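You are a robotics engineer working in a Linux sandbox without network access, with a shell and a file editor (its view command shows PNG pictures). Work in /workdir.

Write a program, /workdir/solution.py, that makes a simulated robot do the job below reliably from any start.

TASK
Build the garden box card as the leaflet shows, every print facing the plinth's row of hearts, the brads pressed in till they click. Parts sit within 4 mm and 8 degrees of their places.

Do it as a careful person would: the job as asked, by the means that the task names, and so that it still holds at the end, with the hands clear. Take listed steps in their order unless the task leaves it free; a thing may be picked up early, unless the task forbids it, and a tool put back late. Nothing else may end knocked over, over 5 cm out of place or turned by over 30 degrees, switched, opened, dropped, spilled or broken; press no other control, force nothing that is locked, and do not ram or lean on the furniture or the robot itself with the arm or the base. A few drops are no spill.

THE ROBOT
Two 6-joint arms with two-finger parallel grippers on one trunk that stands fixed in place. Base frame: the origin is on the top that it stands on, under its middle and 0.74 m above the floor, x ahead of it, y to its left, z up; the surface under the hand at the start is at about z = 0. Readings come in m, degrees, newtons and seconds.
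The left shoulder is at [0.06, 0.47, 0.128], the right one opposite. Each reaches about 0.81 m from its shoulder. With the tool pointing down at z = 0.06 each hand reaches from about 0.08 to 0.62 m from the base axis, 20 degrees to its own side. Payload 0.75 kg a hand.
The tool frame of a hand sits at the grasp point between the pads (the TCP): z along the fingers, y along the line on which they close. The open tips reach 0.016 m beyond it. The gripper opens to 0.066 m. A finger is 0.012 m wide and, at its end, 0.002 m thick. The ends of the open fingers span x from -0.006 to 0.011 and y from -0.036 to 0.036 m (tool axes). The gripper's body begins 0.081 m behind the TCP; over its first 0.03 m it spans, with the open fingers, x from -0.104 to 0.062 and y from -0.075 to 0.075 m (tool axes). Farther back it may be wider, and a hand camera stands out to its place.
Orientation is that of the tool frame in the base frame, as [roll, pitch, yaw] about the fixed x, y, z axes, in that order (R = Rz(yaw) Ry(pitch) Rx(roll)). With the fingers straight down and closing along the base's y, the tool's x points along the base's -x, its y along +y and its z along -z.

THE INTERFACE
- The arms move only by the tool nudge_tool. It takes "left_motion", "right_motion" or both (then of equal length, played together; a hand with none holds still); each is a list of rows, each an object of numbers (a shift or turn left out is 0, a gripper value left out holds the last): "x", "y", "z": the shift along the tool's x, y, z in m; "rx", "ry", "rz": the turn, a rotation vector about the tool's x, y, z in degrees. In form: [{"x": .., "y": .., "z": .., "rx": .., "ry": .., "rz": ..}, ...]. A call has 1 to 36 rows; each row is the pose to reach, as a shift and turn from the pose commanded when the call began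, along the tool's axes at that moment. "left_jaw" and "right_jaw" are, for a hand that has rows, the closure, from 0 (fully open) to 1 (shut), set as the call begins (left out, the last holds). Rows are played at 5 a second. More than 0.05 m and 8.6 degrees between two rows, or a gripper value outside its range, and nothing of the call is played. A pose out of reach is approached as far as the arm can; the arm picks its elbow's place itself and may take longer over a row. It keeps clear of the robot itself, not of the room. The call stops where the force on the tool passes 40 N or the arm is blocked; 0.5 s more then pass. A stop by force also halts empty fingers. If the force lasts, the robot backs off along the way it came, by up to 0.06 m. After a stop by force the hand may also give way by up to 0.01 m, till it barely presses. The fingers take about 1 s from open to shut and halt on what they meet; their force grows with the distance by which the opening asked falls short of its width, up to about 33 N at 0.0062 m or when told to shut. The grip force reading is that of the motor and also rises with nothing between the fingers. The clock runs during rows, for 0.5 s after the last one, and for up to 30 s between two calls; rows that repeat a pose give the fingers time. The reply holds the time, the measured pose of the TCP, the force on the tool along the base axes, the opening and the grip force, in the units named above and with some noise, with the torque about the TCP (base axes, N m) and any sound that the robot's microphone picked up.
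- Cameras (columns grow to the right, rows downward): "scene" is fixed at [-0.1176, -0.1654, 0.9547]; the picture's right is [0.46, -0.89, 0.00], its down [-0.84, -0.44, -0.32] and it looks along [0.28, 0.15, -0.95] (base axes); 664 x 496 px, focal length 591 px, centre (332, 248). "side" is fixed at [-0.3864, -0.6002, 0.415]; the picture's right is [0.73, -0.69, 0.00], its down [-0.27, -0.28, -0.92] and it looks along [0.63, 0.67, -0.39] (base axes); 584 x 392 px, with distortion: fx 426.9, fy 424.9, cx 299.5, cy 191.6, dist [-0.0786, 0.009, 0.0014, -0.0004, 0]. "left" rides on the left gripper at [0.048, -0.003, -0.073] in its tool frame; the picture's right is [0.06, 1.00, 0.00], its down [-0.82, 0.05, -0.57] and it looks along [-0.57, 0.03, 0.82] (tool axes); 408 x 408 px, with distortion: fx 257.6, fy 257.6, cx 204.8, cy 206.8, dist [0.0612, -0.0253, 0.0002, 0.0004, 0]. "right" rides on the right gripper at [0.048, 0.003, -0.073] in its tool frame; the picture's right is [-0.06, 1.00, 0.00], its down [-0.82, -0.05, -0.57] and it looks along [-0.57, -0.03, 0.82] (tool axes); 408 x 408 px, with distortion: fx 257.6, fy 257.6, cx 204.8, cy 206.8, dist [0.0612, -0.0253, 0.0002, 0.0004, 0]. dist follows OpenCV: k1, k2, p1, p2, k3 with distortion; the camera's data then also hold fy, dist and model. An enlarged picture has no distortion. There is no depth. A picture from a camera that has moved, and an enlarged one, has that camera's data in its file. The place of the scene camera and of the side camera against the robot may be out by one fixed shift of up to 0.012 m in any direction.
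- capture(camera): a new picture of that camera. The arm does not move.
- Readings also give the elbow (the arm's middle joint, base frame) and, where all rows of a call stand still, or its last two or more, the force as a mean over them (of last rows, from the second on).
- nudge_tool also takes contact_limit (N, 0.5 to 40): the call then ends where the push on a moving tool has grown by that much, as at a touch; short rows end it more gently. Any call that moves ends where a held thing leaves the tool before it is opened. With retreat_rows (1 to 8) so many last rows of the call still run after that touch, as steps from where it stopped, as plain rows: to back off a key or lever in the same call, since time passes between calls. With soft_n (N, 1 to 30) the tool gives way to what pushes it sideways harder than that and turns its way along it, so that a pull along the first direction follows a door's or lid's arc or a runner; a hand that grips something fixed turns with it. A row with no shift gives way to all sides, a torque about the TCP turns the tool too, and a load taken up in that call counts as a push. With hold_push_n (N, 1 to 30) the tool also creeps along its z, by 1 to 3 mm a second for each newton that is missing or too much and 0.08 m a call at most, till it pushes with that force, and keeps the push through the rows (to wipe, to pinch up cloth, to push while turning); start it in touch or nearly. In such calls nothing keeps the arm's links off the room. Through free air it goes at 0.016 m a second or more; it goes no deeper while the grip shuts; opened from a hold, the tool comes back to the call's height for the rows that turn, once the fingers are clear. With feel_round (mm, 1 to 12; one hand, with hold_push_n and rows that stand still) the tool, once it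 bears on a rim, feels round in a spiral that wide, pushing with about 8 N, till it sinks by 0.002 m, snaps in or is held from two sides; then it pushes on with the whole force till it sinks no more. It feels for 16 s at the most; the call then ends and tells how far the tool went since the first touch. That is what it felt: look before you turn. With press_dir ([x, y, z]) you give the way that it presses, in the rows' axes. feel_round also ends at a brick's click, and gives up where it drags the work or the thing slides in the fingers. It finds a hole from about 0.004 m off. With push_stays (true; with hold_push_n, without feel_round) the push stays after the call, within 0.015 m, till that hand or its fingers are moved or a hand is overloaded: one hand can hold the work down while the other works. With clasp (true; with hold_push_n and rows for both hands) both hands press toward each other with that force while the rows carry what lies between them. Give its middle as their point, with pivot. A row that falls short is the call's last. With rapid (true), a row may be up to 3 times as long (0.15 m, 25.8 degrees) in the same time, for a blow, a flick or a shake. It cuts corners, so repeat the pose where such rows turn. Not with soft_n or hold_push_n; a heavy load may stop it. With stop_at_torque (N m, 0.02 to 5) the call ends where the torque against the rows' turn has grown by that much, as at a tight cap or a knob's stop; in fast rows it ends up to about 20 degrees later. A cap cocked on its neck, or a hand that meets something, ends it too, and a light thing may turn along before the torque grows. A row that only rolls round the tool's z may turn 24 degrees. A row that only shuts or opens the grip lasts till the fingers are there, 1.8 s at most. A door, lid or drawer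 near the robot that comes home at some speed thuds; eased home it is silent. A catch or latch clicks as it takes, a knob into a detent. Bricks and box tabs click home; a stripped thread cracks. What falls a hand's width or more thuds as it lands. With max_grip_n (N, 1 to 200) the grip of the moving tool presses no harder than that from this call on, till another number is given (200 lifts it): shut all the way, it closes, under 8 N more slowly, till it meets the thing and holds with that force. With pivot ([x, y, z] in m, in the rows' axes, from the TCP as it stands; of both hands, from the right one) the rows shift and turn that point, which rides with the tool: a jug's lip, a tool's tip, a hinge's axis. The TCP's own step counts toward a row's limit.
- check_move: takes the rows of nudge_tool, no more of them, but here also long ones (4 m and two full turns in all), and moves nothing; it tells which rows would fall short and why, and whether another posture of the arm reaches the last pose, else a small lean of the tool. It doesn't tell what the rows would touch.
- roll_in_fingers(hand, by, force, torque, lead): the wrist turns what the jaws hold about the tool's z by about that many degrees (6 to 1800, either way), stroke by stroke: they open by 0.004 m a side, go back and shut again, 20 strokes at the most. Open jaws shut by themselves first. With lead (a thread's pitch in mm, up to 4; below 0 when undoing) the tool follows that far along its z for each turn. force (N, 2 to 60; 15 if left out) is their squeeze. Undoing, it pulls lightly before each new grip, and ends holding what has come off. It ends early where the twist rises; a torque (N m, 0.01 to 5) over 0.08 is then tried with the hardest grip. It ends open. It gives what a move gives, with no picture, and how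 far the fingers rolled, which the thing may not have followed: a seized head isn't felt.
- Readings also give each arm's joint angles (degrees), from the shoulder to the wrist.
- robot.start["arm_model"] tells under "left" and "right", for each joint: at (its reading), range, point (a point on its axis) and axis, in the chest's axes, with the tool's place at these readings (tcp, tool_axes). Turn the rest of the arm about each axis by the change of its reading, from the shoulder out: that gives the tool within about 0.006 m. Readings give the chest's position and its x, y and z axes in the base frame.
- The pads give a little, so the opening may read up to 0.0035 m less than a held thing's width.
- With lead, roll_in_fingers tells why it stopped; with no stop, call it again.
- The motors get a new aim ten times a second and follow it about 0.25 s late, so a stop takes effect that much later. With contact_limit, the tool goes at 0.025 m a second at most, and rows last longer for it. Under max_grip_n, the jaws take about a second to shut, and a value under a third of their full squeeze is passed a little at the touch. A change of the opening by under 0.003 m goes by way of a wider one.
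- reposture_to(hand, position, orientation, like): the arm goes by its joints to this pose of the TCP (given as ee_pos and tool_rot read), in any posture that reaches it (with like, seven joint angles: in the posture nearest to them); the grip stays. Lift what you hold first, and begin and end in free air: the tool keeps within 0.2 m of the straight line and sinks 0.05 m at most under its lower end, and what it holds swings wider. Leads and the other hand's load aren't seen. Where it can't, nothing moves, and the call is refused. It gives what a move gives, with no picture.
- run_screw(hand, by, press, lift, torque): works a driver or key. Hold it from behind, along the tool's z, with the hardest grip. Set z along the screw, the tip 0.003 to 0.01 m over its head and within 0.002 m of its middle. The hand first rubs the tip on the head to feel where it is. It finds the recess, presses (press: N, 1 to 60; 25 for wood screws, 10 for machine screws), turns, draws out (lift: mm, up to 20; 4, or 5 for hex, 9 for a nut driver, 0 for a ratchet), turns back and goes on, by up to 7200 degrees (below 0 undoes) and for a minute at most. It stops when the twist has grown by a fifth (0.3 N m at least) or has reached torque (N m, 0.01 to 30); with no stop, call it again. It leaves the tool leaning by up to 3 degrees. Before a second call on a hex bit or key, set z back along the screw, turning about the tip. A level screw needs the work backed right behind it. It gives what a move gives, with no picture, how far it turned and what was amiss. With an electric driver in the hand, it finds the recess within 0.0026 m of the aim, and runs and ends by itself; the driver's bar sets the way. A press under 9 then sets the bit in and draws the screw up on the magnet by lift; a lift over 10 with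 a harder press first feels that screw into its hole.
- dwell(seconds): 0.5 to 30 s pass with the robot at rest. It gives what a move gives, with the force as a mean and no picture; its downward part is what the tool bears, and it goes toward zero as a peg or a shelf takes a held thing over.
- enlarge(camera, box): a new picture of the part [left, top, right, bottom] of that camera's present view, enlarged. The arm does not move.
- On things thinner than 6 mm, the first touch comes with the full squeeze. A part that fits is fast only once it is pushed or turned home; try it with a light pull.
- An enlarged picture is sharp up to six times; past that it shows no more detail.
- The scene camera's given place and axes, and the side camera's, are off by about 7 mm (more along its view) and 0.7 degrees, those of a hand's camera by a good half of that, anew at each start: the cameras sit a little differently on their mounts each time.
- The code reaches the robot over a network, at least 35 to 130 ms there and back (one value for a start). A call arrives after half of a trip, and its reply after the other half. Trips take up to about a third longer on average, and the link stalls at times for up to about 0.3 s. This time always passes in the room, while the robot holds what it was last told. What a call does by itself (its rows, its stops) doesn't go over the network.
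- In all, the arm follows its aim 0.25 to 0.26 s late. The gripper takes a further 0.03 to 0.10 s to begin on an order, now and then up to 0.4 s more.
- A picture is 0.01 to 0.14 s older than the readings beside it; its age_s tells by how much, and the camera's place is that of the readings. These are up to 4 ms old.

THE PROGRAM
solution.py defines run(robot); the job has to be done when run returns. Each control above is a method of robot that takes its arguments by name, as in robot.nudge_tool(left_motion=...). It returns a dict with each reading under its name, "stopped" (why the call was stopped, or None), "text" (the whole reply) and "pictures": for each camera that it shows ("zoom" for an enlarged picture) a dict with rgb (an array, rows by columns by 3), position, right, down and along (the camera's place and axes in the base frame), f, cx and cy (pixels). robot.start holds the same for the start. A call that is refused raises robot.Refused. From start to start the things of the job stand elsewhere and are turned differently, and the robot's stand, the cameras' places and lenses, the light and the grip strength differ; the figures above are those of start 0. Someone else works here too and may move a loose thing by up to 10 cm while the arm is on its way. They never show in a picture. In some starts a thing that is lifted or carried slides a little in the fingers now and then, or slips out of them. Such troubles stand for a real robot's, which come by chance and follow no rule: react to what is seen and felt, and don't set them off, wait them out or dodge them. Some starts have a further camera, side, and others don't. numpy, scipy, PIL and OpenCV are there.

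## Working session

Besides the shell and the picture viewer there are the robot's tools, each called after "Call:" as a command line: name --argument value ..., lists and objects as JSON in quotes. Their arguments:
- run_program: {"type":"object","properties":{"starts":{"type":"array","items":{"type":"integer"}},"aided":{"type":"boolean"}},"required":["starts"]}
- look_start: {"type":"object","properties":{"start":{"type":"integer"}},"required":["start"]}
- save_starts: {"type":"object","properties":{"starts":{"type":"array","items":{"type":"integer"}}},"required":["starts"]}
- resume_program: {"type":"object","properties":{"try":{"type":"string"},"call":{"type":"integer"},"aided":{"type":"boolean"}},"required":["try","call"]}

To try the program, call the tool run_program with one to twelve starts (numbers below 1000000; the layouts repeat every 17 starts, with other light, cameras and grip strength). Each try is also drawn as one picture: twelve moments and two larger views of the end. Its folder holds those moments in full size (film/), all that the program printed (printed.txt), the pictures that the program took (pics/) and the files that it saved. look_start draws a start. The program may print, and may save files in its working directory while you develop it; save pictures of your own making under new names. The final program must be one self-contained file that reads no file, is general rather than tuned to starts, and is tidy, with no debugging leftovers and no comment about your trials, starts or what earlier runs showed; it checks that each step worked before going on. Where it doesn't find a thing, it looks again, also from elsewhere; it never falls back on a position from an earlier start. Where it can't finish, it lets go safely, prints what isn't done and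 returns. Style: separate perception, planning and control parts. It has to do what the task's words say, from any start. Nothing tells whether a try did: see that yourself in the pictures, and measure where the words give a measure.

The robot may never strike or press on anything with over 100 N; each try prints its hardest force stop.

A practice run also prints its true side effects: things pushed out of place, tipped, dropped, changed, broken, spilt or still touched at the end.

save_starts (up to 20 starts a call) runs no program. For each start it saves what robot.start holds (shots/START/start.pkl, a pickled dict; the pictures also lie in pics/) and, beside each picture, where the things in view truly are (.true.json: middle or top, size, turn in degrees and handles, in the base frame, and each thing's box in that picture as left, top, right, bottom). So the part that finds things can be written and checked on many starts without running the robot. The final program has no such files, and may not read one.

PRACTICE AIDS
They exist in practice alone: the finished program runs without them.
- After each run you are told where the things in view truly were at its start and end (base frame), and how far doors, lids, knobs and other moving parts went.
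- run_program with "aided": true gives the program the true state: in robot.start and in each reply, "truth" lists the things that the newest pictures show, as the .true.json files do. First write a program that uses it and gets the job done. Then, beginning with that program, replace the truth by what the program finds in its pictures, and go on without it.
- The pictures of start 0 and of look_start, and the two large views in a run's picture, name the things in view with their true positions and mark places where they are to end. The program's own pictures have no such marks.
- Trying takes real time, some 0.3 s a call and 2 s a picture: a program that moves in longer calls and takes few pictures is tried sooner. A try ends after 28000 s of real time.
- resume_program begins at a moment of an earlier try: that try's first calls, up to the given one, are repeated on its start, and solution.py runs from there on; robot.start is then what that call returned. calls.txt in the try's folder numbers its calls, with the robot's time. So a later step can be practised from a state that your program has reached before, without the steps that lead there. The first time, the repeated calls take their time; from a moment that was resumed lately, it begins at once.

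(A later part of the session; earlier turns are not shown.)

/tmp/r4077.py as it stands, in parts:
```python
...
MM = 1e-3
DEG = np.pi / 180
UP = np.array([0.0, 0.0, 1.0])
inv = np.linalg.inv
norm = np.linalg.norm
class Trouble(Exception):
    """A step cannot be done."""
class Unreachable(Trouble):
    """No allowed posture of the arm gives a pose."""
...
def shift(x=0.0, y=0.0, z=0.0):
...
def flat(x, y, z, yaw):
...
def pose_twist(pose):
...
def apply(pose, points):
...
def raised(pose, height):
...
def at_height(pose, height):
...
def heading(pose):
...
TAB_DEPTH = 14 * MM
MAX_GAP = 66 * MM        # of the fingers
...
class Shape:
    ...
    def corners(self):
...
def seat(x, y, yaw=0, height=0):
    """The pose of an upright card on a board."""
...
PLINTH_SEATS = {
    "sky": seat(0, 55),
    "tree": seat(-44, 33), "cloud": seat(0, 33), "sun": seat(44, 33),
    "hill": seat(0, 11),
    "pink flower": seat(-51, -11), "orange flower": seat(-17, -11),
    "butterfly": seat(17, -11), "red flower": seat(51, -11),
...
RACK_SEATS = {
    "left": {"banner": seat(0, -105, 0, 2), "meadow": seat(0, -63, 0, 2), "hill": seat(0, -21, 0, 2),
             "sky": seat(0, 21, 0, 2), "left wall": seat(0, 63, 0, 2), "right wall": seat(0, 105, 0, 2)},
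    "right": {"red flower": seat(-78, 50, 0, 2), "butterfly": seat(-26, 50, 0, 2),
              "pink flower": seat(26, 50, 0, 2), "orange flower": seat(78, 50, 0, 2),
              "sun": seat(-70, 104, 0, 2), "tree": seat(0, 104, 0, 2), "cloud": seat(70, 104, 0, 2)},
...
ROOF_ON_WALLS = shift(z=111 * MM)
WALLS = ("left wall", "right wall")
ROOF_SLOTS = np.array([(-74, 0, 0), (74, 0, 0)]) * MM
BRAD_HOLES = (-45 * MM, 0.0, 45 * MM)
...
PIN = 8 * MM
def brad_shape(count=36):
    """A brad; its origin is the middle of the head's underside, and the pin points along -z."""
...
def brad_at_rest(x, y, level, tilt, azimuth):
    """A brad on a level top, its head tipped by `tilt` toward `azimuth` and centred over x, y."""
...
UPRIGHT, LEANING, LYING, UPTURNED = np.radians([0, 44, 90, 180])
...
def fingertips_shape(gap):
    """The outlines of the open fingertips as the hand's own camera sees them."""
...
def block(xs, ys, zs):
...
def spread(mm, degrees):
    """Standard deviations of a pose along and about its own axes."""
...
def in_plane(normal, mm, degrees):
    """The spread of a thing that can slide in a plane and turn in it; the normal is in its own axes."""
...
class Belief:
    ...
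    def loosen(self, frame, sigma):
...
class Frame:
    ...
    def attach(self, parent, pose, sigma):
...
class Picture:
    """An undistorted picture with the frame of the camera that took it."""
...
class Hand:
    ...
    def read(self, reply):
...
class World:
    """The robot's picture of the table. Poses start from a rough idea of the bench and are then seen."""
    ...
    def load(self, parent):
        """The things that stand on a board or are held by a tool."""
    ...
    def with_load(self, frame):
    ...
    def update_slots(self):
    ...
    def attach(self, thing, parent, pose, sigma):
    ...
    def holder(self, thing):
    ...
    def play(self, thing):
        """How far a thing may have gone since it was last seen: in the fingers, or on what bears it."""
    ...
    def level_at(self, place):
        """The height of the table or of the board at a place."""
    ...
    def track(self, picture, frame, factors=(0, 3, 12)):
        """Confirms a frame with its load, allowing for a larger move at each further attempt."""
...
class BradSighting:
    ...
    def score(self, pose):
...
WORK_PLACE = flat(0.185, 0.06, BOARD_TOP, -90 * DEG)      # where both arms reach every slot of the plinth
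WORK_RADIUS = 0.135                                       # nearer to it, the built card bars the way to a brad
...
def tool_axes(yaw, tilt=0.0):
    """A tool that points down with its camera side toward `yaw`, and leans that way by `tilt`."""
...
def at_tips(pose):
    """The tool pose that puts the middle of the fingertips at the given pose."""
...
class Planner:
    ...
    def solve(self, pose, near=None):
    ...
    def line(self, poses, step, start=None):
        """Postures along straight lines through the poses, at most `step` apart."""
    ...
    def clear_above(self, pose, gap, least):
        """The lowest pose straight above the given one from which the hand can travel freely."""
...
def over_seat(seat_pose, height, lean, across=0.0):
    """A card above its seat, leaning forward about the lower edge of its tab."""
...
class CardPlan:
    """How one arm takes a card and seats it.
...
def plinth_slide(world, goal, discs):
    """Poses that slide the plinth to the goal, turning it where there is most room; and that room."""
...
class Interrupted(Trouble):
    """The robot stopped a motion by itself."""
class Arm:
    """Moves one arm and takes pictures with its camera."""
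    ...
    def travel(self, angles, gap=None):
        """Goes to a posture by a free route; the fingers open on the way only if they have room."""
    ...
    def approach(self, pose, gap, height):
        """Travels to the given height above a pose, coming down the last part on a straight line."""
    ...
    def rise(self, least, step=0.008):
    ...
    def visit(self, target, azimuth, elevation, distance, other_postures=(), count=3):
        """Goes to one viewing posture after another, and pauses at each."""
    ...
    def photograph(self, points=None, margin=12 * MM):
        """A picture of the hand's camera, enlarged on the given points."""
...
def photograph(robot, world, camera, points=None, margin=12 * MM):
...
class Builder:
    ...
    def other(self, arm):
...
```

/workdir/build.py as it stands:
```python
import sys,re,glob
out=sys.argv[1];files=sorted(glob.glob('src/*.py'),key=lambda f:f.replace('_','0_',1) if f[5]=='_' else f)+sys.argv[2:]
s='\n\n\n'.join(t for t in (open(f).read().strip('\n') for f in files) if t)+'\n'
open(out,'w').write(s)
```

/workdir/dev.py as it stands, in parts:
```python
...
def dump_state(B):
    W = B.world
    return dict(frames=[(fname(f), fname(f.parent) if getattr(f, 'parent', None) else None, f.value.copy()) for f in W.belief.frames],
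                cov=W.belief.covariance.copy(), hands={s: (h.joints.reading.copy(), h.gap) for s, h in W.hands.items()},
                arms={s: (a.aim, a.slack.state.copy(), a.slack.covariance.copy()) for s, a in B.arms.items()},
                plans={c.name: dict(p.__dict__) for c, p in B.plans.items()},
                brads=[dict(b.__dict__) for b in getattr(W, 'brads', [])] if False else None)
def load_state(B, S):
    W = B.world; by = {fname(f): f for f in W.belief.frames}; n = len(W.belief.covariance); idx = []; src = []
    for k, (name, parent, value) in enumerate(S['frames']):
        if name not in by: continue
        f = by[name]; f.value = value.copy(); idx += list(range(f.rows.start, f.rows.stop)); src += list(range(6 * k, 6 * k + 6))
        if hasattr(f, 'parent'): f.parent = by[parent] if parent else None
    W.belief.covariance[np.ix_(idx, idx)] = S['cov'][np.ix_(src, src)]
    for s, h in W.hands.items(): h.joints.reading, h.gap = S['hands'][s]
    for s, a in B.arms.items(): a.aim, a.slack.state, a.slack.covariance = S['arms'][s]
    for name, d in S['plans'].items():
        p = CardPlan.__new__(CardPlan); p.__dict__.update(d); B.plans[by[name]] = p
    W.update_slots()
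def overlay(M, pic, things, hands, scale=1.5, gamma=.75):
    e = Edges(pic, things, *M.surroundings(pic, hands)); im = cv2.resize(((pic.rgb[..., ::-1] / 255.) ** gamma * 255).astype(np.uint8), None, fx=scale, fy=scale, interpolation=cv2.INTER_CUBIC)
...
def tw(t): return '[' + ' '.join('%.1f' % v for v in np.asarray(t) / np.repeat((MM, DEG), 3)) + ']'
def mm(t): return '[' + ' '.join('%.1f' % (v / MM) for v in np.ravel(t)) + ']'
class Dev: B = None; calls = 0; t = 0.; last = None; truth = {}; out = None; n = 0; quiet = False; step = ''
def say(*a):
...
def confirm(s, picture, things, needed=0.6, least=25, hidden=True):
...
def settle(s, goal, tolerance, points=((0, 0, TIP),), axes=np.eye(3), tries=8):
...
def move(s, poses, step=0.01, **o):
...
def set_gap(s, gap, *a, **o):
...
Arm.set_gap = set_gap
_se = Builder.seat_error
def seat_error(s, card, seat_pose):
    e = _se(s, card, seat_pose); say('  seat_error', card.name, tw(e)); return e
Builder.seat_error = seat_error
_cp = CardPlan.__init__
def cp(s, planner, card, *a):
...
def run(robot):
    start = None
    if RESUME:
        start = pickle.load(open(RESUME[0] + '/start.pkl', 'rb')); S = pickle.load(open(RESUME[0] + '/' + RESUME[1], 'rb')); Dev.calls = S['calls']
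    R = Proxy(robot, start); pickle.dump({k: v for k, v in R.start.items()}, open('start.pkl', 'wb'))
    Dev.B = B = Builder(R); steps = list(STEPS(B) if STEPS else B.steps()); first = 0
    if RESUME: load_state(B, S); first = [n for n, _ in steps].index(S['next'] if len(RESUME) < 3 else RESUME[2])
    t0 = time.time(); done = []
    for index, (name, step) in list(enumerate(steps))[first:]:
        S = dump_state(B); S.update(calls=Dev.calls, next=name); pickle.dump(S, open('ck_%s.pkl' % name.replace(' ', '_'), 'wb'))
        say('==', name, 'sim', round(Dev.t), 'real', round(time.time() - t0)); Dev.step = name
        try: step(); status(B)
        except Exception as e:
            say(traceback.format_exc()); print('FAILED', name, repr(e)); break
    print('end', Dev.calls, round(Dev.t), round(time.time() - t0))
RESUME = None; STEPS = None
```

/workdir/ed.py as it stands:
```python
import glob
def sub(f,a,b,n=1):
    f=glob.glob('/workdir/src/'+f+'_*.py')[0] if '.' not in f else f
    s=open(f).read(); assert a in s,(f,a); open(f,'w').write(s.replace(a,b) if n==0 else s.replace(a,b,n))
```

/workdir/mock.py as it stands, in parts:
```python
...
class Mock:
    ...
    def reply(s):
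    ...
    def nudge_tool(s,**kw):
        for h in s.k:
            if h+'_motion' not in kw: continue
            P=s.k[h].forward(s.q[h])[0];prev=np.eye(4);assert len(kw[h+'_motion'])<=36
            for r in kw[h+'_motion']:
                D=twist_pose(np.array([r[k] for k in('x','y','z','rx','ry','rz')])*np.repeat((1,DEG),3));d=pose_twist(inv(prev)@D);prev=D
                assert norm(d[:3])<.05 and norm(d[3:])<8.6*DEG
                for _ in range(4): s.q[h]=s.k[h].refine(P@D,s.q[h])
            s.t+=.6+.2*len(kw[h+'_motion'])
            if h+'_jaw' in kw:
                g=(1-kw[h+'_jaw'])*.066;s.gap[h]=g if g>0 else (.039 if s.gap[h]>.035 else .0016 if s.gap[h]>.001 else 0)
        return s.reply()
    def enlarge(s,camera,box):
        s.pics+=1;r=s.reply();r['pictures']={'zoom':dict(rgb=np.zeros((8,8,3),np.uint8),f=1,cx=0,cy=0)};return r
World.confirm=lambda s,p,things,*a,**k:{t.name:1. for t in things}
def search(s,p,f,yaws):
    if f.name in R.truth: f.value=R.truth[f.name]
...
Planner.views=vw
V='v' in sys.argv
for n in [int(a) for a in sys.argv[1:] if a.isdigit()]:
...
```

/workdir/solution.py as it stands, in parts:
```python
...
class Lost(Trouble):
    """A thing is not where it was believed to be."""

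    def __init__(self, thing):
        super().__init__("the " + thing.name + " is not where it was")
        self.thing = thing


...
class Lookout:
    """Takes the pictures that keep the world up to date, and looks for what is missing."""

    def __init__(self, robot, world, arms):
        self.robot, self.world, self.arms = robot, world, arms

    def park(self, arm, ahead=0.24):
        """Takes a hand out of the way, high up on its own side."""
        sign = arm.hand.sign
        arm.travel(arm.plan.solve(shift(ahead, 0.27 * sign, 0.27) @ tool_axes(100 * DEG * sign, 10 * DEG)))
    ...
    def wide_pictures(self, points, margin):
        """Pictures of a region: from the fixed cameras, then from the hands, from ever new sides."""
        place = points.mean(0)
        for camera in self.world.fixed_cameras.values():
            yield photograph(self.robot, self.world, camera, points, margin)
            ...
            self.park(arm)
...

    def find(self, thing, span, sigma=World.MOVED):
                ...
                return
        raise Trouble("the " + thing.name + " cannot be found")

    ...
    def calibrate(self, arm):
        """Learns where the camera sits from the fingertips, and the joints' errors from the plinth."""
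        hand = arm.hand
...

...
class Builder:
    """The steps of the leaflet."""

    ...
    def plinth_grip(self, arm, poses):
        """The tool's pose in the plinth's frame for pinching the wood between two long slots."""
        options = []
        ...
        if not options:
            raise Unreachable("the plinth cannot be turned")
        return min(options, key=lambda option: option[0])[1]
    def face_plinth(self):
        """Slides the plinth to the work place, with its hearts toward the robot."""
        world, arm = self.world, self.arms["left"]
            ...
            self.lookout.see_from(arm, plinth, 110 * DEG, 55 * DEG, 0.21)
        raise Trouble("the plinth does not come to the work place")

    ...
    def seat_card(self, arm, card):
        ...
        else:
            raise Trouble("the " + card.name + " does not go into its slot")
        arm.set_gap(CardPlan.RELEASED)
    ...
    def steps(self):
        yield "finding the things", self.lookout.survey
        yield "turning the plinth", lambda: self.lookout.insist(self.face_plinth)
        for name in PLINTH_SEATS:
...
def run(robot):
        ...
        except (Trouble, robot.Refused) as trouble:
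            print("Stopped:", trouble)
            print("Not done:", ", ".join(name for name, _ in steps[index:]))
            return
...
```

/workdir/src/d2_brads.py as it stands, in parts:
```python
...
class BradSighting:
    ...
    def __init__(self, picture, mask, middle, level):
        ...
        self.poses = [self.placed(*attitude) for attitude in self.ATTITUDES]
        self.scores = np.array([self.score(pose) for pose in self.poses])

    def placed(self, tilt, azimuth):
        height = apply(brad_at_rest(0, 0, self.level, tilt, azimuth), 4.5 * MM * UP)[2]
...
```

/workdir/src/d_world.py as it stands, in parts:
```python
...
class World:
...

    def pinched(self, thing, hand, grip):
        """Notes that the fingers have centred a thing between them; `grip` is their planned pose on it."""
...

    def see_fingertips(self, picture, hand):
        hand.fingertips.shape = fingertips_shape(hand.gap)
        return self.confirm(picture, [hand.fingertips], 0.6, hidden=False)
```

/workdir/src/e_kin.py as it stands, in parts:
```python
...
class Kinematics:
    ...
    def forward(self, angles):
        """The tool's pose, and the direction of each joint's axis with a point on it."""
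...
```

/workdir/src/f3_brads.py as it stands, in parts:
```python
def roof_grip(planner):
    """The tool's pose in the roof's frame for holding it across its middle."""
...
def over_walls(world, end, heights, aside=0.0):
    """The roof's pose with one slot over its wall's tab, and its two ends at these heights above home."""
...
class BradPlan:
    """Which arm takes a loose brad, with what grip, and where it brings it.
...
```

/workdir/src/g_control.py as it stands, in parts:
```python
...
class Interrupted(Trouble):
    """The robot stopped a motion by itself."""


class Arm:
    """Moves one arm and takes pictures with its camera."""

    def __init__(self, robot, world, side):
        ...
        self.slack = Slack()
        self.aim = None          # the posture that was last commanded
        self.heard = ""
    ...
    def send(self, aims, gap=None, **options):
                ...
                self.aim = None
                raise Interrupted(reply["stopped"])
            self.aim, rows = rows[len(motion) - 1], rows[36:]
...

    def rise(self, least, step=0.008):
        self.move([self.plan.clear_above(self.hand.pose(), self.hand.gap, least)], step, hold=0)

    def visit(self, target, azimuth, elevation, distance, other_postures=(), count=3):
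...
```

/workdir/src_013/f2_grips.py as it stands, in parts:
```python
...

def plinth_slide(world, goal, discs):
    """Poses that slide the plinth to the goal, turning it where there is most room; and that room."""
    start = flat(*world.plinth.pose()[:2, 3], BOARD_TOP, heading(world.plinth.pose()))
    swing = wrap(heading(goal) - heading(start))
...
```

```bash
cd /workdir && cat > src/h_job.py <<'E'
# ======================================================================================
# The job
# ======================================================================================


class Lost(Trouble):
    """A thing is not where it was believed to be."""

    def __init__(self, thing):
        super().__init__("the " + thing.name + " is not where it was")
        self.thing = thing


def corners_of(*things):
    return np.vstack([apply(thing.pose(), thing.shape.corners()) for thing in things])


class Lookout:
    """Takes the pictures that keep the world up to date, and looks for what is missing."""

    BENCH = [(0.1, -0.08), (0.28, -0.27), (0.08, 0.1), (0.02, -0.26), (0.26, 0.05), (0.22, 0.28), (0.02, 0.26)]

    def __init__(self, robot, world, arms):
        self.robot, self.world, self.arms = robot, world, arms

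    def park(self, *arms):
        """Takes hands out of the way, high up on their own sides."""
        for arm in arms or self.arms.values():
            sign = arm.hand.sign
            angles = arm.plan.solve(shift(0.24, 0.27 * sign, 0.27) @ tool_axes(100 * DEG * sign, 10 * DEG))
            if abs(angles - arm.hand.angles).max() > 4 * DEG:
                arm.travel(angles)

    def free_arms(self, place):
        arms = [arm for arm in self.arms.values() if not self.world.load(arm.hand.tool)]
        return sorted(arms, key=lambda arm: -arm.hand.sign * (place[1] - 0.03))

    def wide_pictures(self, points, margin):
        """Pictures of a region: from the fixed cameras, then from the hands, from ever new sides."""
        place = points.mean(0)
        self.park()
        for camera in self.world.fixed_cameras.values():
            yield photograph(self.robot, self.world, camera, points, margin)
        for arm, azimuth in itertools.product(self.free_arms(place), (180, 130, 80)):
            for _ in arm.visit(place, azimuth * DEG * arm.hand.sign, 68 * DEG, 0.28, count=1):
                yield arm.photograph()
            self.park(arm)

    def bench_pictures(self):
        """Pictures that together show the whole bench."""
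        self.park()
        for camera in self.world.fixed_cameras.values():
            yield photograph(self.robot, self.world, camera)
        for azimuth, place in itertools.product((100, 170), np.pad(self.BENCH, ((0, 0), (0, 1)))):
            arm = self.free_arms(place)[0]
            self.park(arm.other)
            for _ in arm.visit(place, azimuth * DEG * arm.hand.sign, 72 * DEG, 0.27, count=1):
                yield arm.photograph()

    def find(self, thing, span, sigma):
        """Looks for a board that may have been moved, and turned by up to `span` degrees."""
        self.world.belief.loosen(thing, sigma)
        for picture in self.wide_pictures(corners_of(thing), 2 * sigma[0]):
            if self.world.search(picture, thing, np.arange(-span, span + 1, 8) * DEG):
                return
        raise Trouble("the " + thing.name + " cannot be found")

    def see(self, arm, thing, held=None, points=None):
        """Measures a thing with its load, and a part held near it, with one picture of a hand's camera.

        Tells whether the held part was seen.
        """
        world = self.world
        if points is None:
            points = corners_of(*world.with_load(thing), *[held] * bool(held))
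        picture = arm.photograph(points, 8 * MM)
        if not world.track(picture, thing):
            raise Lost(thing)
        return held and world.track(picture, held, (0,) if world.holder(held) is arm.hand else (0, 3, 12))

    def see_from(self, arm, thing, azimuth, elevation, distance):
        for _ in arm.visit(corners_of(*self.world.with_load(thing)).mean(0), azimuth, elevation, distance, count=2):
            try:
                return self.see(arm, thing)
            except Lost:
                continue
        raise Lost(thing)

    def inspect(self, brad, spot):
        """Looks closely at a spot from two sides; if a brad lies there, measures how it rests."""
        world, scores = self.world, []
        for arm in self.free_arms(spot):
            self.park(arm.other)
            toward = arm.hand.kinematics.points[1] - spot
            for turned in np.radians([-45, 45, -135, 135]):
                for _ in arm.visit(spot, np.arctan2(toward[1], toward[0]) + turned, 52 * DEG, 0.16, count=1):
                    sighting = sight_brad(world, arm.photograph(spot[None], 32 * MM), spot)
                    scores += [sighting.scores] if sighting else []
                    if sighting and len(scores) > 1 and world.adopt_brad(brad, sighting, np.mean(scores, axis=0)):
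                        return True
        return False

    def find_brad(self, brad):
        world, tried = self.world, []
        pictures = self.bench_pictures()
        while True:
            while world.spots:
                spot = world.spots.pop(0)
                if all(norm(spot - other) > 15 * MM for other in tried):
                    tried.append(spot)
                    if self.inspect(brad, spot):
                        return
            picture = next(pictures, None)
            if picture is None:
                raise Trouble("a brad cannot be found")
            world.note_spots(brad_spots(world, picture))

    def see_fingertips(self, arm):
        hand = arm.hand
        hand.fingertips.shape = fingertips_shape(hand.gap)
        picture = arm.photograph(apply(hand.pose(), hand.fingertips.shape.rows[:, :3]), 8 * MM)
        return self.world.confirm(picture, [hand.fingertips], hidden=False)

    def calibrate(self, arm):
        """Learns where the camera sits from the fingertips, and the joints' errors from the plinth."""
        world, sign, known = self.world, arm.hand.sign, 0
        for azimuth, elevation in ((110, 52), (180, 72), (40, 72)):
            for _ in arm.visit(world.plinth.pose()[:3, 3], azimuth * DEG * sign, elevation * DEG, 0.21, count=1):
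                known += known < 2 and bool(self.see_fingertips(arm))
            self.see_from(arm, world.plinth, azimuth * DEG * sign, elevation * DEG, 0.21)
        for _ in arm.visit(np.array([0.12, 0.03 + 0.04 * sign, 0]), 130 * DEG * sign, 75 * DEG, 0.25, count=1):
            world.note_spots(brad_spots(world, arm.photograph()))
        self.park(arm)

    def survey(self):
        world = self.world
        self.find(world.plinth, 180, spread((20, 20, 0), 0))
        for thing in (*world.racks.values(), world.easel):
            self.find(thing, 8, spread((15, 15, 0), 0))
        world.note_spots(brad_spots(world, next(self.bench_pictures())))


class Watch:
    """The free hand's view of a part that the other hand brings to the plinth."""

    def __init__(self, lookout, arm, part, goals, *view):
        self.lookout, self.arm, self.part = lookout, arm.other, part
        self.posts = self.arm.visit(*view, [arm.plan.solve(pose) for pose in goals])
        self.move_on()
        self.look()

    def move_on(self):
        if not next(self.posts, False):
            raise Trouble("the " + self.part.name + " cannot be seen from any side")

    def look(self):
        self.lookout.see(self.arm, self.lookout.world.plinth)

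    def measure(self, thing, points=None):
        """Measures the held part against a thing, from another post if it does not show from this one."""
        while not self.lookout.see(self.arm, thing, self.part, points):
            self.move_on()


class Builder:
    """The steps of the leaflet."""

    def __init__(self, robot):
        self.world = World(robot.start)
        self.arms = left, right = [Arm(robot, self.world, side) for side in ("left", "right")]
        left.other, right.other = right, left
        self.arms = {"left": left, "right": right}
        self.lookout = Lookout(robot, self.world, self.arms)
        self.plans = {}

    # ---- what all steps share

    def insist(self, step, *arguments):
        """Repeats a step after looking for what it has lost."""
        for _ in range(4):
            try:
                return step(*arguments)
            except Interrupted as stop:
                self.back_off(stop.arm)
            except Lost as lost:
                self.look_for(lost.thing)
        return step(*arguments)

    def look_for(self, thing):
        while thing.parent:
            thing = thing.parent
        if thing in self.world.brads:
            self.world.lose_brad(thing)
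        else:
            self.lookout.find(thing, 24, World.MOVED * 1.4)

    def back_off(self, arm):
        for part in self.world.load(arm.hand.tool):
            if arm.hand.gap < 0.5 * MM:
                if part not in self.world.brads:
                    raise Trouble("the " + part.name + " has slipped out of the fingers")
                self.world.lose_brad(part)
        arm.withdraw(20 * MM)

    def close_on(self, arm, goal, opening, width, tolerance):
        """Lowers the open fingers round a thing and shuts them; if they miss it, opens and withdraws."""
        try:
            arm.move([goal], 4 * MM)
            arm.settle(goal, tolerance, axes=goal[:3, :3], tries=4)
            if abs(arm.set_gap(0) - width + 0.6 * MM) < 1 * MM + 0.06 * width:
                return True
        except Interrupted:
            pass
        arm.set_gap(opening)
        arm.withdraw(20 * MM)
        return False

    def grasp(self, arm, part, grip, opening, width):
        """Comes down on a part, with a close look at it on the way, and lifts it."""
        world, bearer = self.world, part.parent or part
        arm.approach(part.pose() @ grip, opening, 0.03)
        self.lookout.see(arm, bearer)
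        arm.move([raised(part.pose() @ grip, 19 * MM)])
        if bearer is part:
            self.lookout.see(arm, part)
        goal = part.pose() @ grip
        arm.settle(raised(goal, 17 * MM), (2, 1, 2), axes=goal[:3, :3])
        if not self.close_on(arm, goal, opening, width, (1.2, 0.6, 1.2)):
            world.belief.loosen(bearer, World.SLID)
            raise Lost(bearer)
        world.pinched(part, arm.hand, grip)
        world.belief.loosen(bearer, World.SLID * (bearer is not part))

    def offset(self, part, home, point=(0, 0, 0)):
        """How far a point of a part is from its place, as a twist in the axes of the part's home on the plinth."""
        return pose_twist(inv(self.world.plinth.pose() @ home @ shift(*point)) @ part.pose() @ shift(*point))

    # ---- the plinth

    def plinth_grip(self, arm, poses):
        """The tool's pose in the plinth's frame for pinching the wood between two long slots."""
        options = []
        for yaw in (0, np.pi):
            grip = shift(0, -11 * MM, -3 * MM) @ at_tips(tool_axes(yaw))
            try:
                path = arm.plan.line([pose @ grip for pose in poses], 0.02, arm.plan.solve(poses[0] @ grip))
            except Unreachable:
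                continue
            options.append((max(map(arm.plan.strain, path)) + 0.3 * abs(path[-1][5]), grip))
        if not options:
            raise Unreachable("the plinth cannot be turned")
        return min(options, key=lambda option: option[0])[1]

    def face_plinth(self):
        """Slides the plinth to the work place, with its hearts toward the robot."""
        world, arm = self.world, self.arms["left"]
        plinth = world.plinth
        for _ in range(4):
            error = pose_twist(inv(WORK_PLACE) @ plinth.pose())
            if norm(error[:2]) < 8 * MM and abs(error[5]) < 4 * DEG:
                return
            self.make_room()
            self.lookout.park(arm.other)
            poses = plinth_slide(world)[0]
            grip = self.plinth_grip(arm, [plinth.pose()] + poses)
            arm.approach(plinth.pose() @ grip, 42 * MM, 0.06)
            self.lookout.see(arm, plinth)
            arm.move([raised(plinth.pose() @ grip, 9 * MM)], 8 * MM)
            self.lookout.see(arm, plinth)
            arm.settle(raised(plinth.pose() @ grip, 5 * MM), (1.5, 0.45, 1), axes=plinth.pose()[:3, :3])
            arm.move([plinth.pose() @ grip], 1.5 * MM, touching=True)
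            if abs(arm.set_gap(0) - 39 * MM) < 4 * MM:
                grip = inv(plinth.pose()) @ arm.hand.pose()
                arm.move([at_height(pose, plinth.pose()[2, 3]) @ grip for pose in poses], 5 * MM, touching=True, hold=2)
                reached = arm.hand.pose() @ inv(grip)
                plinth.value = flat(*reached[:2, 3], plinth.pose()[2, 3], heading(reached))
                arm.set_gap(41.6 * MM, rows=8)
            world.belief.loosen(plinth, World.SLID * 3)
            arm.withdraw(8 * MM, 2 * MM)
            self.lookout.see_from(arm, plinth, 110 * DEG, 55 * DEG, 0.21)
        raise Trouble("the plinth does not come to the work place")

    def make_room(self):
        """Sets aside the brads that lie where the plinth is to go."""
        world, brad = self.world, self.world.brads[0]
        for _ in range(8):
            distances = [norm(spot[:2] - WORK_PLACE[:2, 3]) for spot in world.spots]
            if min(distances, default=1) > WORK_RADIUS:
                return
            if self.lookout.inspect(brad, world.spots.pop(np.argmin(distances))):
                self.take_brad(brad, [])

    # ---- the cards

    def take_card(self, arm, card):
        self.lookout.see_from(arm, card.parent, 170 * DEG * arm.hand.sign, 58 * DEG, 0.25)
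        self.plans[card] = CardPlan(arm.plan, card)
        self.grasp(arm, card, self.plans[card].grip, CardPlan.OPEN, 2 * MM)
        arm.withdraw(18 * MM)

    def seat_card(self, arm, card):
        world, plinth, plan = self.world, self.world.plinth, self.plans[card]

        def goal(height, across=0.0):
            return plinth.pose() @ over_seat(plan.seat, height, plan.lean, across) @ inv(card.value)

        def tab_offset():
            return self.offset(card, plan.seat, (0, -TAB_DEPTH, 0))

        outward = 0.02 * (np.sign(plan.seat[:2, 3] @ plan.seat[:2, 2]) if card.name in WALLS else 1)
        entry = arm.plan.clear_above(goal(TAB_DEPTH, outward), arm.hand.gap, 0.02)
        watch = Watch(self.lookout, arm, card, [goal(0), entry], apply(plinth.pose(), plan.seat[:3, 3] / 2 + 0.02 * UP),
                      heading(plinth.pose()) - (90 - 48 * arm.hand.sign) * DEG, 38 * DEG, 0.3)
        arm.approach(goal(TAB_DEPTH, outward), None, 0.02)
        for across in np.array([0, 0, 0.8, -0.8, 1.6, -1.6]) * MM:
            arm.move([goal(TAB_DEPTH + 8 * MM)], 8 * MM)
            watch.measure(plinth)
            self.lookout.see(arm, plinth, card)
            half = (card.shape.tab / 2 - 2) * MM
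            tab = apply(card.value, [(-half, -TAB_DEPTH, 0), (half, -TAB_DEPTH, 0)])
            arm.move([goal(TAB_DEPTH + 3 * MM, across)], 3 * MM, hold=0)
            arm.settle(goal(TAB_DEPTH + 2 * MM, across), (0.8, 1.0, 0.45), tab, (plinth.pose() @ plan.seat)[:3, :3])
            arm.move([goal(max(plan.early - 1 * MM, 6 * MM), across)], 1.5 * MM, touching=True)
            if plan.early < 6 * MM and tab_offset()[1] < 10 * MM:
                arm.move([goal(plan.early or -1 * MM)], 2 * MM, touching=True)
            world.touched(plinth, card)
            watch.measure(plinth)
            along, height, aside = tab_offset()[:3]
            if height < plan.early + 3 * MM and max(abs(along), abs(aside)) < 3 * MM:
                break
            arm.move([raised(arm.hand.pose(), TAB_DEPTH + 4 * MM - height)], 3 * MM, touching=True, hold=0)
        else:
            raise Trouble("the " + card.name + " does not go into its slot")
        arm.set_gap(CardPlan.RELEASED)
        world.attach(card, plinth, plan.seat @ shift(y=max(height, 0) / 2), World.STANDING + spread((0, 2.5, 0), (0, 0, 1)))
        arm.withdraw(18 * MM)
        watch.look()

    def is_home(self, part, home, mm=2.0, degrees=4.0):
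        offset = abs(self.offset(part, home))
        return not self.world.holder(part) and offset[:3].max() < mm * MM and offset[3:].max() < degrees * DEG

    def build_card(self, card):
        arm = self.arms["left" if card.name in RACK_SEATS["left"] else "right"]
        for _ in range(3):
            if not self.world.holder(card):
                self.take_card(arm, card)
            self.seat_card(arm, card)
            if self.is_home(card, self.plans[card].seat):
                return
        raise Trouble("the " + card.name + " does not sit right")

    # ---- the roof

    def roof_heights(self):
        """How high the roof's two ends are above their places."""
        return apply(inv(self.world.plinth.pose() @ ROOF_ON_WALLS) @ self.world.roof.pose(), ROOF_SLOTS)[:, 2]

    def watch_roof(self, arm, grip):
        home = self.world.plinth.pose() @ ROOF_ON_WALLS
        return Watch(self.lookout, arm, self.world.roof, [home @ grip, raised(home @ grip, 0.04)], home[:3, 3] - 0.02 * UP,
                     heading(home) - (90 - 25 * arm.hand.sign) * DEG, 35 * DEG, 0.24)

    def thread_roof(self, arm, watch):
        """Lowers one end of the roof over its wall's tab, and then the other; the walls may lean."""
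        world, roof = self.world, self.world.roof
        stages = np.array([[(11, 18), (3.5, 10.5)], [(3, 10.5), (2, 2)]]) * MM
        for aside in np.array([0, 0, 0, 0.7, -0.7, 0, 1.4, -1.4, 0]) * MM:
            threaded = self.roof_heights() < 6 * MM
            if threaded.all():
                return
            end = int(threaded[0])
            over, sunk = (lambda k=k: over_walls(world, end, stages[end, k], aside) @ inv(roof.value) for k in (0, 1))
            arm.move([raised(over(), 1 * MM)], 3 * MM, touching=True)
            watch.measure(world.plinth, corners_of(roof))
            arm.settle(over(), (0.4, 1.0, 1.2), apply(roof.value, ROOF_SLOTS[end:end + 1]), roof.pose()[:3, :3])
            arm.move([sunk()], 1.5 * MM, touching=True)
            world.touched(roof, *(world.cards[name] for name in WALLS))
            watch.measure(world.plinth, corners_of(roof))
        raise Trouble("the roof does not go over the walls' tabs")

    def rest_roof(self, arm, watch):
        """Sets the walls upright by the roof, and lets go of it."""
        world, roof = self.world, self.world.roof
        home = world.plinth.pose() @ ROOF_ON_WALLS
        arm.settle(raised(home, 1.5 * MM) @ inv(roof.value), (0.5, 1.0, 1.2), apply(roof.value, ROOF_SLOTS), home[:3, :3])
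        arm.move([raised(home, -0.5 * MM) @ inv(roof.value)], 1 * MM, touching=True)
        arm.set_gap(62 * MM)
        world.attach(roof, world.plinth, ROOF_ON_WALLS, spread((2, 1, 1), (0.5, 0.5, 0.5)))
        world.touched(*(world.cards[name] for name in WALLS))
        arm.withdraw(12 * MM)
        watch.look()

    def build_roof(self):
        world, arm, roof = self.world, self.arms["right"], self.world.roof
        for _ in range(4):
            if self.is_home(roof, ROOF_ON_WALLS):
                return
            if not world.holder(roof):
                self.lookout.see_from(arm, roof.parent, -170 * DEG, 58 * DEG, 0.25)
                on_walls = roof.parent is world.plinth
                self.grasp(arm, roof, roof_grip(arm.plan), MAX_GAP, 52 * MM)
                if not on_walls:
                    arm.withdraw(12 * MM)
            watch = self.watch_roof(arm, inv(roof.value))
            if norm(self.offset(roof, ROOF_ON_WALLS)[:3]) > 0.015:
                arm.approach(over_walls(world, 0, (11 * MM, 18 * MM)) @ inv(roof.value), None, 0.012)
                self.lookout.see(arm, world.plinth, roof)
            watch.measure(world.plinth)
            self.thread_roof(arm, watch)
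            self.rest_roof(arm, watch)
        raise Trouble("the roof does not sit right")

    # ---- the brads

    def take_brad(self, brad, holes):
        """Lifts a brad, and sets it down again unless it can go into a hole from this grip."""
        world = self.world
        plan = self.plans[brad] = BradPlan([arm.plan for arm in self.arms.values()], brad, holes)
        arm = self.arms[plan.side]
        self.lookout.park(arm.other)
        brad.attach(None, plan.source, world.play(brad) + spread(0.3, 1))
        self.grasp(arm, brad, plan.grip, BradPlan.OPEN, 18 * MM)
        arm.withdraw(12 * MM)
        if plan.seat is None:
            goal = plan.rest @ inv(brad.value)
            arm.approach(goal, None, 0.015)
            arm.settle(raised(goal, 3 * MM), (2, 2, 1))
            arm.move([goal], 1 * MM, touching=True)
            arm.set_gap(BradPlan.OPEN, rows=6)
            world.attach(brad, None, plan.rest, spread(1, 1))
            world.lose_brad(brad)
            arm.withdraw(20 * MM)

    def seat_brad(self, arm, brad):
        world, roof, seat_pose = self.world, self.world.roof, self.plans[brad].seat

        def goal(height):
            return raised(roof.pose() @ seat_pose, height) @ inv(brad.value)

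        def tip_offset():
            return apply(inv(roof.pose() @ seat_pose) @ brad.pose(), -PIN * UP) + PIN * UP

        hole = apply(roof.pose(), seat_pose[:3, 3])
        watch = Watch(self.lookout, arm, brad, [goal(0), goal(0.04)], hole, -130 * DEG * arm.hand.sign, 24 * DEG, 0.2)
        around = hole + block((-0.025, 0.025), (-0.025, 0.025), (0, 0.02))
        arm.approach(goal(PIN), None, 0.015)
        self.lookout.see(arm, roof, brad)
        for _ in range(5):
            arm.move([goal(PIN + 5 * MM)], 3 * MM)
            watch.measure(roof, around)
            arm.settle(goal(PIN + 2 * MM), (0.5, 0.5, 1), apply(brad.value, [-PIN * UP]))
            arm.move([goal(2 * MM)], 1.5 * MM, touching=True)
            world.touched(roof, brad)
            watch.measure(roof, around)
            if tip_offset()[2] < 5.5 * MM:
                break
        else:
            raise Trouble("a brad does not go into its hole")
        arm.heard = ""
        for depth in (0, 1.5, 3, 5, 7, 10):
            arm.move([goal(-depth * MM)], 1 * MM, touching=True, hold=2)
            if "click" in arm.heard:
                break
        arm.set_gap(BradPlan.RELEASED)
        world.attach(brad, roof, seat_pose, spread((0.4, 0.4, 2), (2, 2, 0)))
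        world.touched(roof, *(world.cards[name] for name in WALLS))
        arm.withdraw(14 * MM)
        watch.look()

    def build_brad(self, brad):
        world = self.world
        holes = [x for x in BRAD_HOLES if all(abs(other.value[0, 3] - x) > 0.01 for other in world.load(world.roof))]
        for _ in range(5):
            if brad.parent is world.roof:
                return
            if not world.holder(brad):
                self.lookout.find_brad(brad)
                self.take_brad(brad, holes)
            if world.holder(brad):
                self.seat_brad(self.arms[self.plans[brad].side], brad)
        raise Trouble("a brad cannot be brought into its hole")

    def steps(self):
        world = self.world
        yield "finding the things", self.lookout.survey
        for arm in self.arms.values():
            yield "calibrating the " + arm.side + " arm", lambda arm=arm: self.insist(self.lookout.calibrate, arm)
        yield "turning the plinth", lambda: self.insist(self.face_plinth)
        for name in PLINTH_SEATS:
            yield name, lambda name=name: self.insist(self.build_card, world.cards[name])
        yield "roof", lambda: self.insist(self.build_roof)
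        for brad in world.brads:
            yield brad.name, lambda brad=brad: self.insist(self.build_brad, brad)
        yield "clearing the hands", self.lookout.park


def run(robot):
    builder = Builder(robot)
    steps = list(builder.steps())
    for index, (name, step) in enumerate(steps):
        try:
            step()
        except (Trouble, robot.Refused) as trouble:
            print("Stopped:", trouble)
            print("Not done:", ", ".join(name for name, _ in steps[index:]))
            return
E
cat > e2.py <<'E'
from ed import sub
sub('h','''        self.arms = left, right = [Arm(robot, self.world, side) for side in ("left", "right")]
''','''        left, right = (Arm(robot, self.world, side) for side in ("left", "right"))
''')
sub('d','''    def see_fingertips(self, picture, hand):
        hand.fingertips.shape = fingertips_shape(hand.gap)
        return self.confirm(picture, [hand.fingertips], 0.6, hidden=False)''','''    def note_spots(self, spots):
        self.spots = spots + [old for old in self.spots if all(norm(old - new) > 20 * MM for new in spots)]

    def adopt_brad(self, brad, sighting, scores):
        """Gives a brad the pose that explains its sightings best, if its edges are there."""
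        pose = sighting.poses[scores.argmax()]
        brad.shape = brad_shape()
        brad.attach(None, pose, in_plane(pose[2, :3], 2, 6) + spread(0.4, 1))
        if self.confirm(sighting.picture, [brad], 0.65):
            self.spots = [spot for spot in self.spots if norm(spot[:2] - brad.pose()[:2, 3]) > 18 * MM]
            return True
        brad.shape = None
        return False

    def lose_brad(self, brad):
        """Forgets a brad but for the spot under its last known place."""
        place = brad.pose()[:3, 3]
        self.spots.insert(0, np.r_[place[:2], self.level_at(place) + 11 * MM])
        brad.parent = brad.shape = None''')
sub('d','''    def pinched(self, thing''','''    def touched(self, *things):
        for thing in things:
            standing = thing in self.cards.values() and not self.holder(thing)
            self.belief.loosen(thing, self.STANDING if standing else self.play(thing))

    def pinched(self, thing''')
sub('d2','''        self.scores = np.array([self.score(pose) for pose in self.poses])
''','''        self.scores = np.array([self.score(pose) for pose in self.poses])
        self.scores[0] += 0.02       # from above, a leaning brad can look just like an upright one
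''')
sub('f2','''def plinth_slide(world, goal, discs):
    """Poses that slide the plinth to the goal, turning it where there is most room; and that room."""
''','''def plinth_slide(world):
    """Poses that slide the plinth to the work place, turning it where there is most room; and that room."""
    goal, discs = WORK_PLACE, np.reshape(world.spots, (-1, 3))
''')
sub('g','''    """The robot stopped a motion by itself."""
''','''    """The robot stopped a motion by itself."""

    def __init__(self, arm, reason):
        super().__init__("the " + arm.side + " arm stopped: " + reason)
        self.arm = arm
''')
sub('g','raise Interrupted(reply["stopped"])','raise Interrupted(self, reply["stopped"])')
sub('g','''        self.aim = None          # the posture''','''        self.other = None        # the other arm
        self.aim = None          # the posture''')
sub('g','''    def rise(self, least, step=0.008):
        self.move([self.plan.clear_above(self.hand.pose(), self.hand.gap, least)], step, hold=0)
''','''    def withdraw(self, height, step=4 * MM):
        """Rises slowly out of touch, and on until the hand can travel freely."""
        self.move([raised(self.hand.pose(), height)], step, touching=True, hold=0)
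        self.move([self.plan.clear_above(self.hand.pose(), self.hand.gap, 0.01)], 8 * MM, hold=0)
''')
d='/workdir/dev.py'
sub(d,'''                brads=[dict(b.__dict__) for b in getattr(W, 'brads', [])] if False else None)''','''                brads=[b.shape is not None for b in W.brads], spots=list(W.spots))''')
sub(d,'''plans={c.name: dict(p.__dict__) for c, p in B.plans.items()},''','''plans={c.name: {k: v for k, v in p.__dict__.items() if k not in ('world', 'obstacles', 'seats')} for c, p in B.plans.items()},''')
sub(d,'''    W.update_slots()
''','''    for b, has in zip(W.brads, S.get('brads') or []): b.shape = brad_shape() if has else None
    W.spots = list(S.get('spots', []))
    W.update_slots()
''')
sub(d,'''_se = Builder.seat_error
def seat_error(s, card, seat_pose):
    e = _se(s, card, seat_pose); say('  seat_error', card.name, tw(e)); return e
Builder.seat_error = seat_error
''','''_se = Builder.offset
def offset(s, part, *a):
    e = _se(s, part, *a); say('  offset', part.name, tw(e)); return e
Builder.offset = offset
_rh = Builder.roof_heights
def roof_heights(s):
    h = _rh(s); W = s.world
    say('  roof', mm(apply(inv(W.plinth.pose() @ ROOF_ON_WALLS) @ W.roof.pose(), ROOF_SLOTS) - ROOF_SLOTS), 'tabs', mm([apply(W.cards[n].value, (0, .114, 0))[:2] for n in WALLS] - ROOF_SLOTS[:, :2])); return h
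Builder.roof_heights = roof_heights
_bp = BradPlan.__init__
def bp(P, *a):
    t = time.time(); _bp(P, *a)
    say('  bradplan', P.side, 'angle', P.angle, 'at', mm(P.source[:3, 3]), 'axis', P.source[:3, 2].round(2), 'hole %d spin %d' % (P.seat[0, 3] / MM, heading(P.seat) / DEG) if P.seat is not None else 'REST ' + mm(P.rest[:3, 3]) + str(P.rest[:3, 2].round(2)), '%.1fs' % (time.time() - t))
BradPlan.__init__ = bp
_sb = sight_brad
def sight_brad(world, picture, spot):
    S = _sb(world, picture, spot); best = {}
    if S:
        for k in np.argsort(-S.scores): best.setdefault(round(S.ATTITUDES[k][0] / DEG), (round(S.ATTITUDES[k][1] / DEG), round(float(S.scores[k]), 3)))
    say('  sight', picture.camera.name, mm(spot), best); cv2.imwrite('b%03d.png' % Dev.calls, picture.rgb[..., ::-1]); return S
_ns = World.note_spots
def note_spots(s, spots):
    _ns(s, spots); say('  spots', *map(mm, spots), 'all', len(s.spots))
World.note_spots = note_spots
_lf = Builder.look_for
def look_for(s, thing):
    say('LOST', thing.name); _lf(s, thing)
Builder.look_for = look_for
''')
sub(d,'''    print('end', Dev.calls''','''    S = dump_state(B); S.update(calls=Dev.calls, next=''); pickle.dump(S, open('ck_end.pkl', 'wb'))
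    print('end', Dev.calls''')
E
python3 e2.py && grep -n "^def\|^class\|^    def" mock.py | head -0; python3 - <<'E'
s=open('/workdir/mock.py').read()
s=s.replace("s.gap[h]=g if g>0 else (.039 if s.gap[h]>.035 else .0016 if s.gap[h]>.001 else 0)","s.gap[h]=g if g>0 else (.0515 if s.gap[h]>.05 else .039 if s.gap[h]>.035 else .0175 if s.gap[h]>.017 else .0016 if s.gap[h]>.001 else 0)")
s=s.replace("r['pictures']={'zoom':dict(rgb=np.zeros((8,8,3),np.uint8),f=1,cx=0,cy=0)};return r","""r['pictures']={'zoom':dict(rgb=np.zeros((8,8,3),np.uint8),f=1,cx=0,cy=0)}
        if camera in s.k: C=s.k[camera].forward(s.q[camera])[0]@B.world.hands[camera].mount;r['pictures']['zoom'].update(right=C[:3,0],down=C[:3,1],along=C[:3,2],position=C[:3,3])
        return r""")
s=s.replace("V='v' in sys.argv","""_bs=brad_spots
def brad_spots(world,picture):
    if not hasattr(R,'brads'):
        R.brads=[brad_at_rest(*p[:2],0,UPRIGHT,0) for p in _bs(world,Picture(R.start['pictures']['scene'],world.fixed_cameras['scene'])) if world.level_at(p)==0]
        R.brads+=[brad_at_rest(.3,-.33+.04*k,0,UPRIGHT,0) for k in range(3-len(R.brads))]
        if 'l' in sys.argv: R.brads=[brad_at_rest(*p[:2,3],0,t,np.random.rand()*6.28) for p,t in zip(R.brads,np.random.permutation([LYING,LYING,UPTURNED]))]
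    return [np.r_[p[:2,3],.011] for p in R.brads]
class FS: scores=np.ones(1);picture=None
def sight_brad(world,picture,spot):
    k=np.argmin([norm(p[:2,3]-spot[:2]) for p in R.brads]);S=FS();S.poses=[R.brads[k]];R.k_=k;return S
_tb=Builder.take_brad
def tb(s,brad,holes):
    _tb(s,brad,holes);R.brads.pop(R.k_);p=s.plans[brad]
    if V or 1: print('    brad',p.side,p.angle,(p.source[:3,3]/MM).round(),'seat' if p.rest is None else ('rest',(p.rest[:3,3]/MM).round(),p.rest[:3,2].round(1)))
    if p.rest is not None: R.brads.append(p.rest)
Builder.take_brad=tb
V='v' in sys.argv""")
open('/workdir/mock.py','w').write(s)
E
timeout 500 python3 mock.py 0 v 2>&1 | tail -60 | cut -c1-220
```

```text
finding the things 9 8 0.5
      view left [110.  52.] -> [110.  52.] 0.21 [ 70.   1. 109.   0.  49.  -0.]
      view left [110.  52.] -> [110.  52.] 0.21 [ 70.   2. 111.   0.  47.  -0.]
      view left [180.  72.] -> [180.  72.] 0.21 [72. 22. 75.  0. 83. 72.]
      view left [180.  72.] -> [180.  72.] 0.21 [72. 23. 76.  0. 81. 72.]
      view left [40. 72.] -> [40. 72.] 0.21 [ 68.  23.  73.  -0.  83. -72.]
      view left [40. 72.] -> [40. 72.] 0.21 [ 68.  24.  75.  -0.  82. -72.]
      view left [130.  75.] -> [130.  75.] 0.25 [82.  8. 92.  2. 83. 32.]
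calibrating the left arm 11 19 4.3
      view right [-110.   52.] -> [-110.   52.] 0.21 [72.  9. 99. -1. 51.  3.]
      view right [-110.   52.] -> [-110.   52.] 0.21 [ 72.  10. 100.  -1.  50.   3.]
      view right [-180.   72.] -> [-180.   72.] 0.21 [74. 32. 59.  0. 89. 74.]
      view right [-180.   72.] -> [-180.   72.] 0.21 [74. 32. 61.  0. 87. 74.]
      view right [-40.  72.] -> [-40.  72.] 0.21 [ 70.  34.  57.  -0.  90. -70.]
      view right [-40.  72.] -> [-40.  72.] 0.21 [ 70.  34.  58.  -0.  88. -70.]
      view right [-130.   75.] -> [-130.   75.] 0.25 [83. 19. 76.  2. 87. 33.]
calibrating the right arm 11 19 4.1
      view right [-140.   52.] -> [-140.   52.] 0.16 [ 92.   5. 119. -21.  32. 108.]
      view right [-50.  52.] -> [-50.  52.] 0.16 [ 75.  14. 102.  20.  54. -66.]
    brad right 0 [ 98. -12.   8.] ('rest', array([100., -90.,   8.]), array([0., 0., 1.]))
      view left [110.  55.] -> [110.  55.] 0.21 [ 74.  -4. 116.  -1.  51.   4.]
turning the plinth 39 81 8.8
      view left [170.  58.] -> [170.  58.] 0.25 [102. -34. 128. -14.  87.  92.]
    sky [ 0. -0. 91.] tilt 0.0 cam -1.0 early 0 1135.1 seat 0.0 [ 66.  20.  83.  -0.  78. -24.] [ 64. -22. 131.  -0.  71. -28.]
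      view right [-132.   38.] -> [-132.   38.] 0.3 [ 94.  -4. 108. -30.  54.  59.]
sky 26 38 4.3
      view right [-170.   58.] -> [-170.   58.] 0.25 [ 84. -33. 127. -14.  82.  75.]
    tree [ 0.  0. 74.] tilt -20.0 cam 1.0 early 0.004 5.2 seat 0.0 [ 73.  37.  59.   7.  65. -19.] [ 37. -17. 134.  21.  54. -67.]
      view left [-228.   38.] -> [132.  38.] 0.3 [101. -31. 133. -31.  60.  64.]
tree 26 37 2.3
      view right [-170.   58.] -> [-170.   58.] 0.25 [ 85. -33. 128. -14.  82.  77.]
    cloud [ 0.  0. 76.] tilt -10.0 cam 1.0 early 0 2.0 seat 0.0 [ 72.  35.  61.   3.  75. -18.] [ 29. -22. 135.  10.  63. -68.]
      view left [-228.   38.] -> [132.  38.] 0.3 [100. -26. 130. -31.  58.  64.]
cloud 27 37 2.3
      view right [-170.   58.] -> [-170.   58.] 0.25 [ 88. -31. 127. -14.  81.  80.]
    sun [ 0. -0. 84.] tilt -10.0 cam 1.0 early 0 6.5 seat 0.0 [ 71.  26.  75.   3.  70. -20.] [ 53.  -5. 118.   7.  60. -43.]
      view left [-228.   38.] -> [132.  38.] 0.3 [ 99. -22. 126. -31.  57.  64.]
sun 26 34 2.4
      view left [170.  58.] -> [170.  58.] 0.25 [103. -34. 128. -14.  86.  94.]
    hill [32. -0. 41.] tilt 0.0 cam -1.0 early 0.008 2.0 seat 0.0 [ 73.  25.  84.  -0.  71. -17.] [ 77. -14. 135.  -0.  59. -15.]
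      view right [-132.   38.] -> [-132.   30.] 0.3 [104.  -5. 118. -46.  50.  81.]
      view left [170.  58.] -> [170.  58.] 0.25 [ 84.   6.  89. -14.  81.  76.]
    hill [24.  0. 41.] tilt 10.0 cam -1.0 early 0.008 -1.9 seat 0.0 [ 71.  18.  96.   4.  57. -21.] [ 71.  17.  96.   4.  57. -21.]
      view right [-132.   38.] -> [-132.   38.] 0.3 [ 98.  -3. 108. -31.  56.  63.]
      view left [170.  58.] -> [170.  58.] 0.25 [ 84.   6.  89. -14.  81.  76.]
    hill [24.  0. 41.] tilt 10.0 cam -1.0 early 0.008 -1.9 seat 0.0 [ 71.  18.  96.   4.  57. -21.] [ 71.  17.  96.   4.  57. -21.]
      view right [-132.   38.] -> [-132.   38.] 0.3 [ 98.  -3. 108. -31.  56.  63.]
0 hill FAILED the hill does not sit right ['<lambda>:2161', 'insist:1852', 'build_card:2021']
layout 0 251 73 367 42
```

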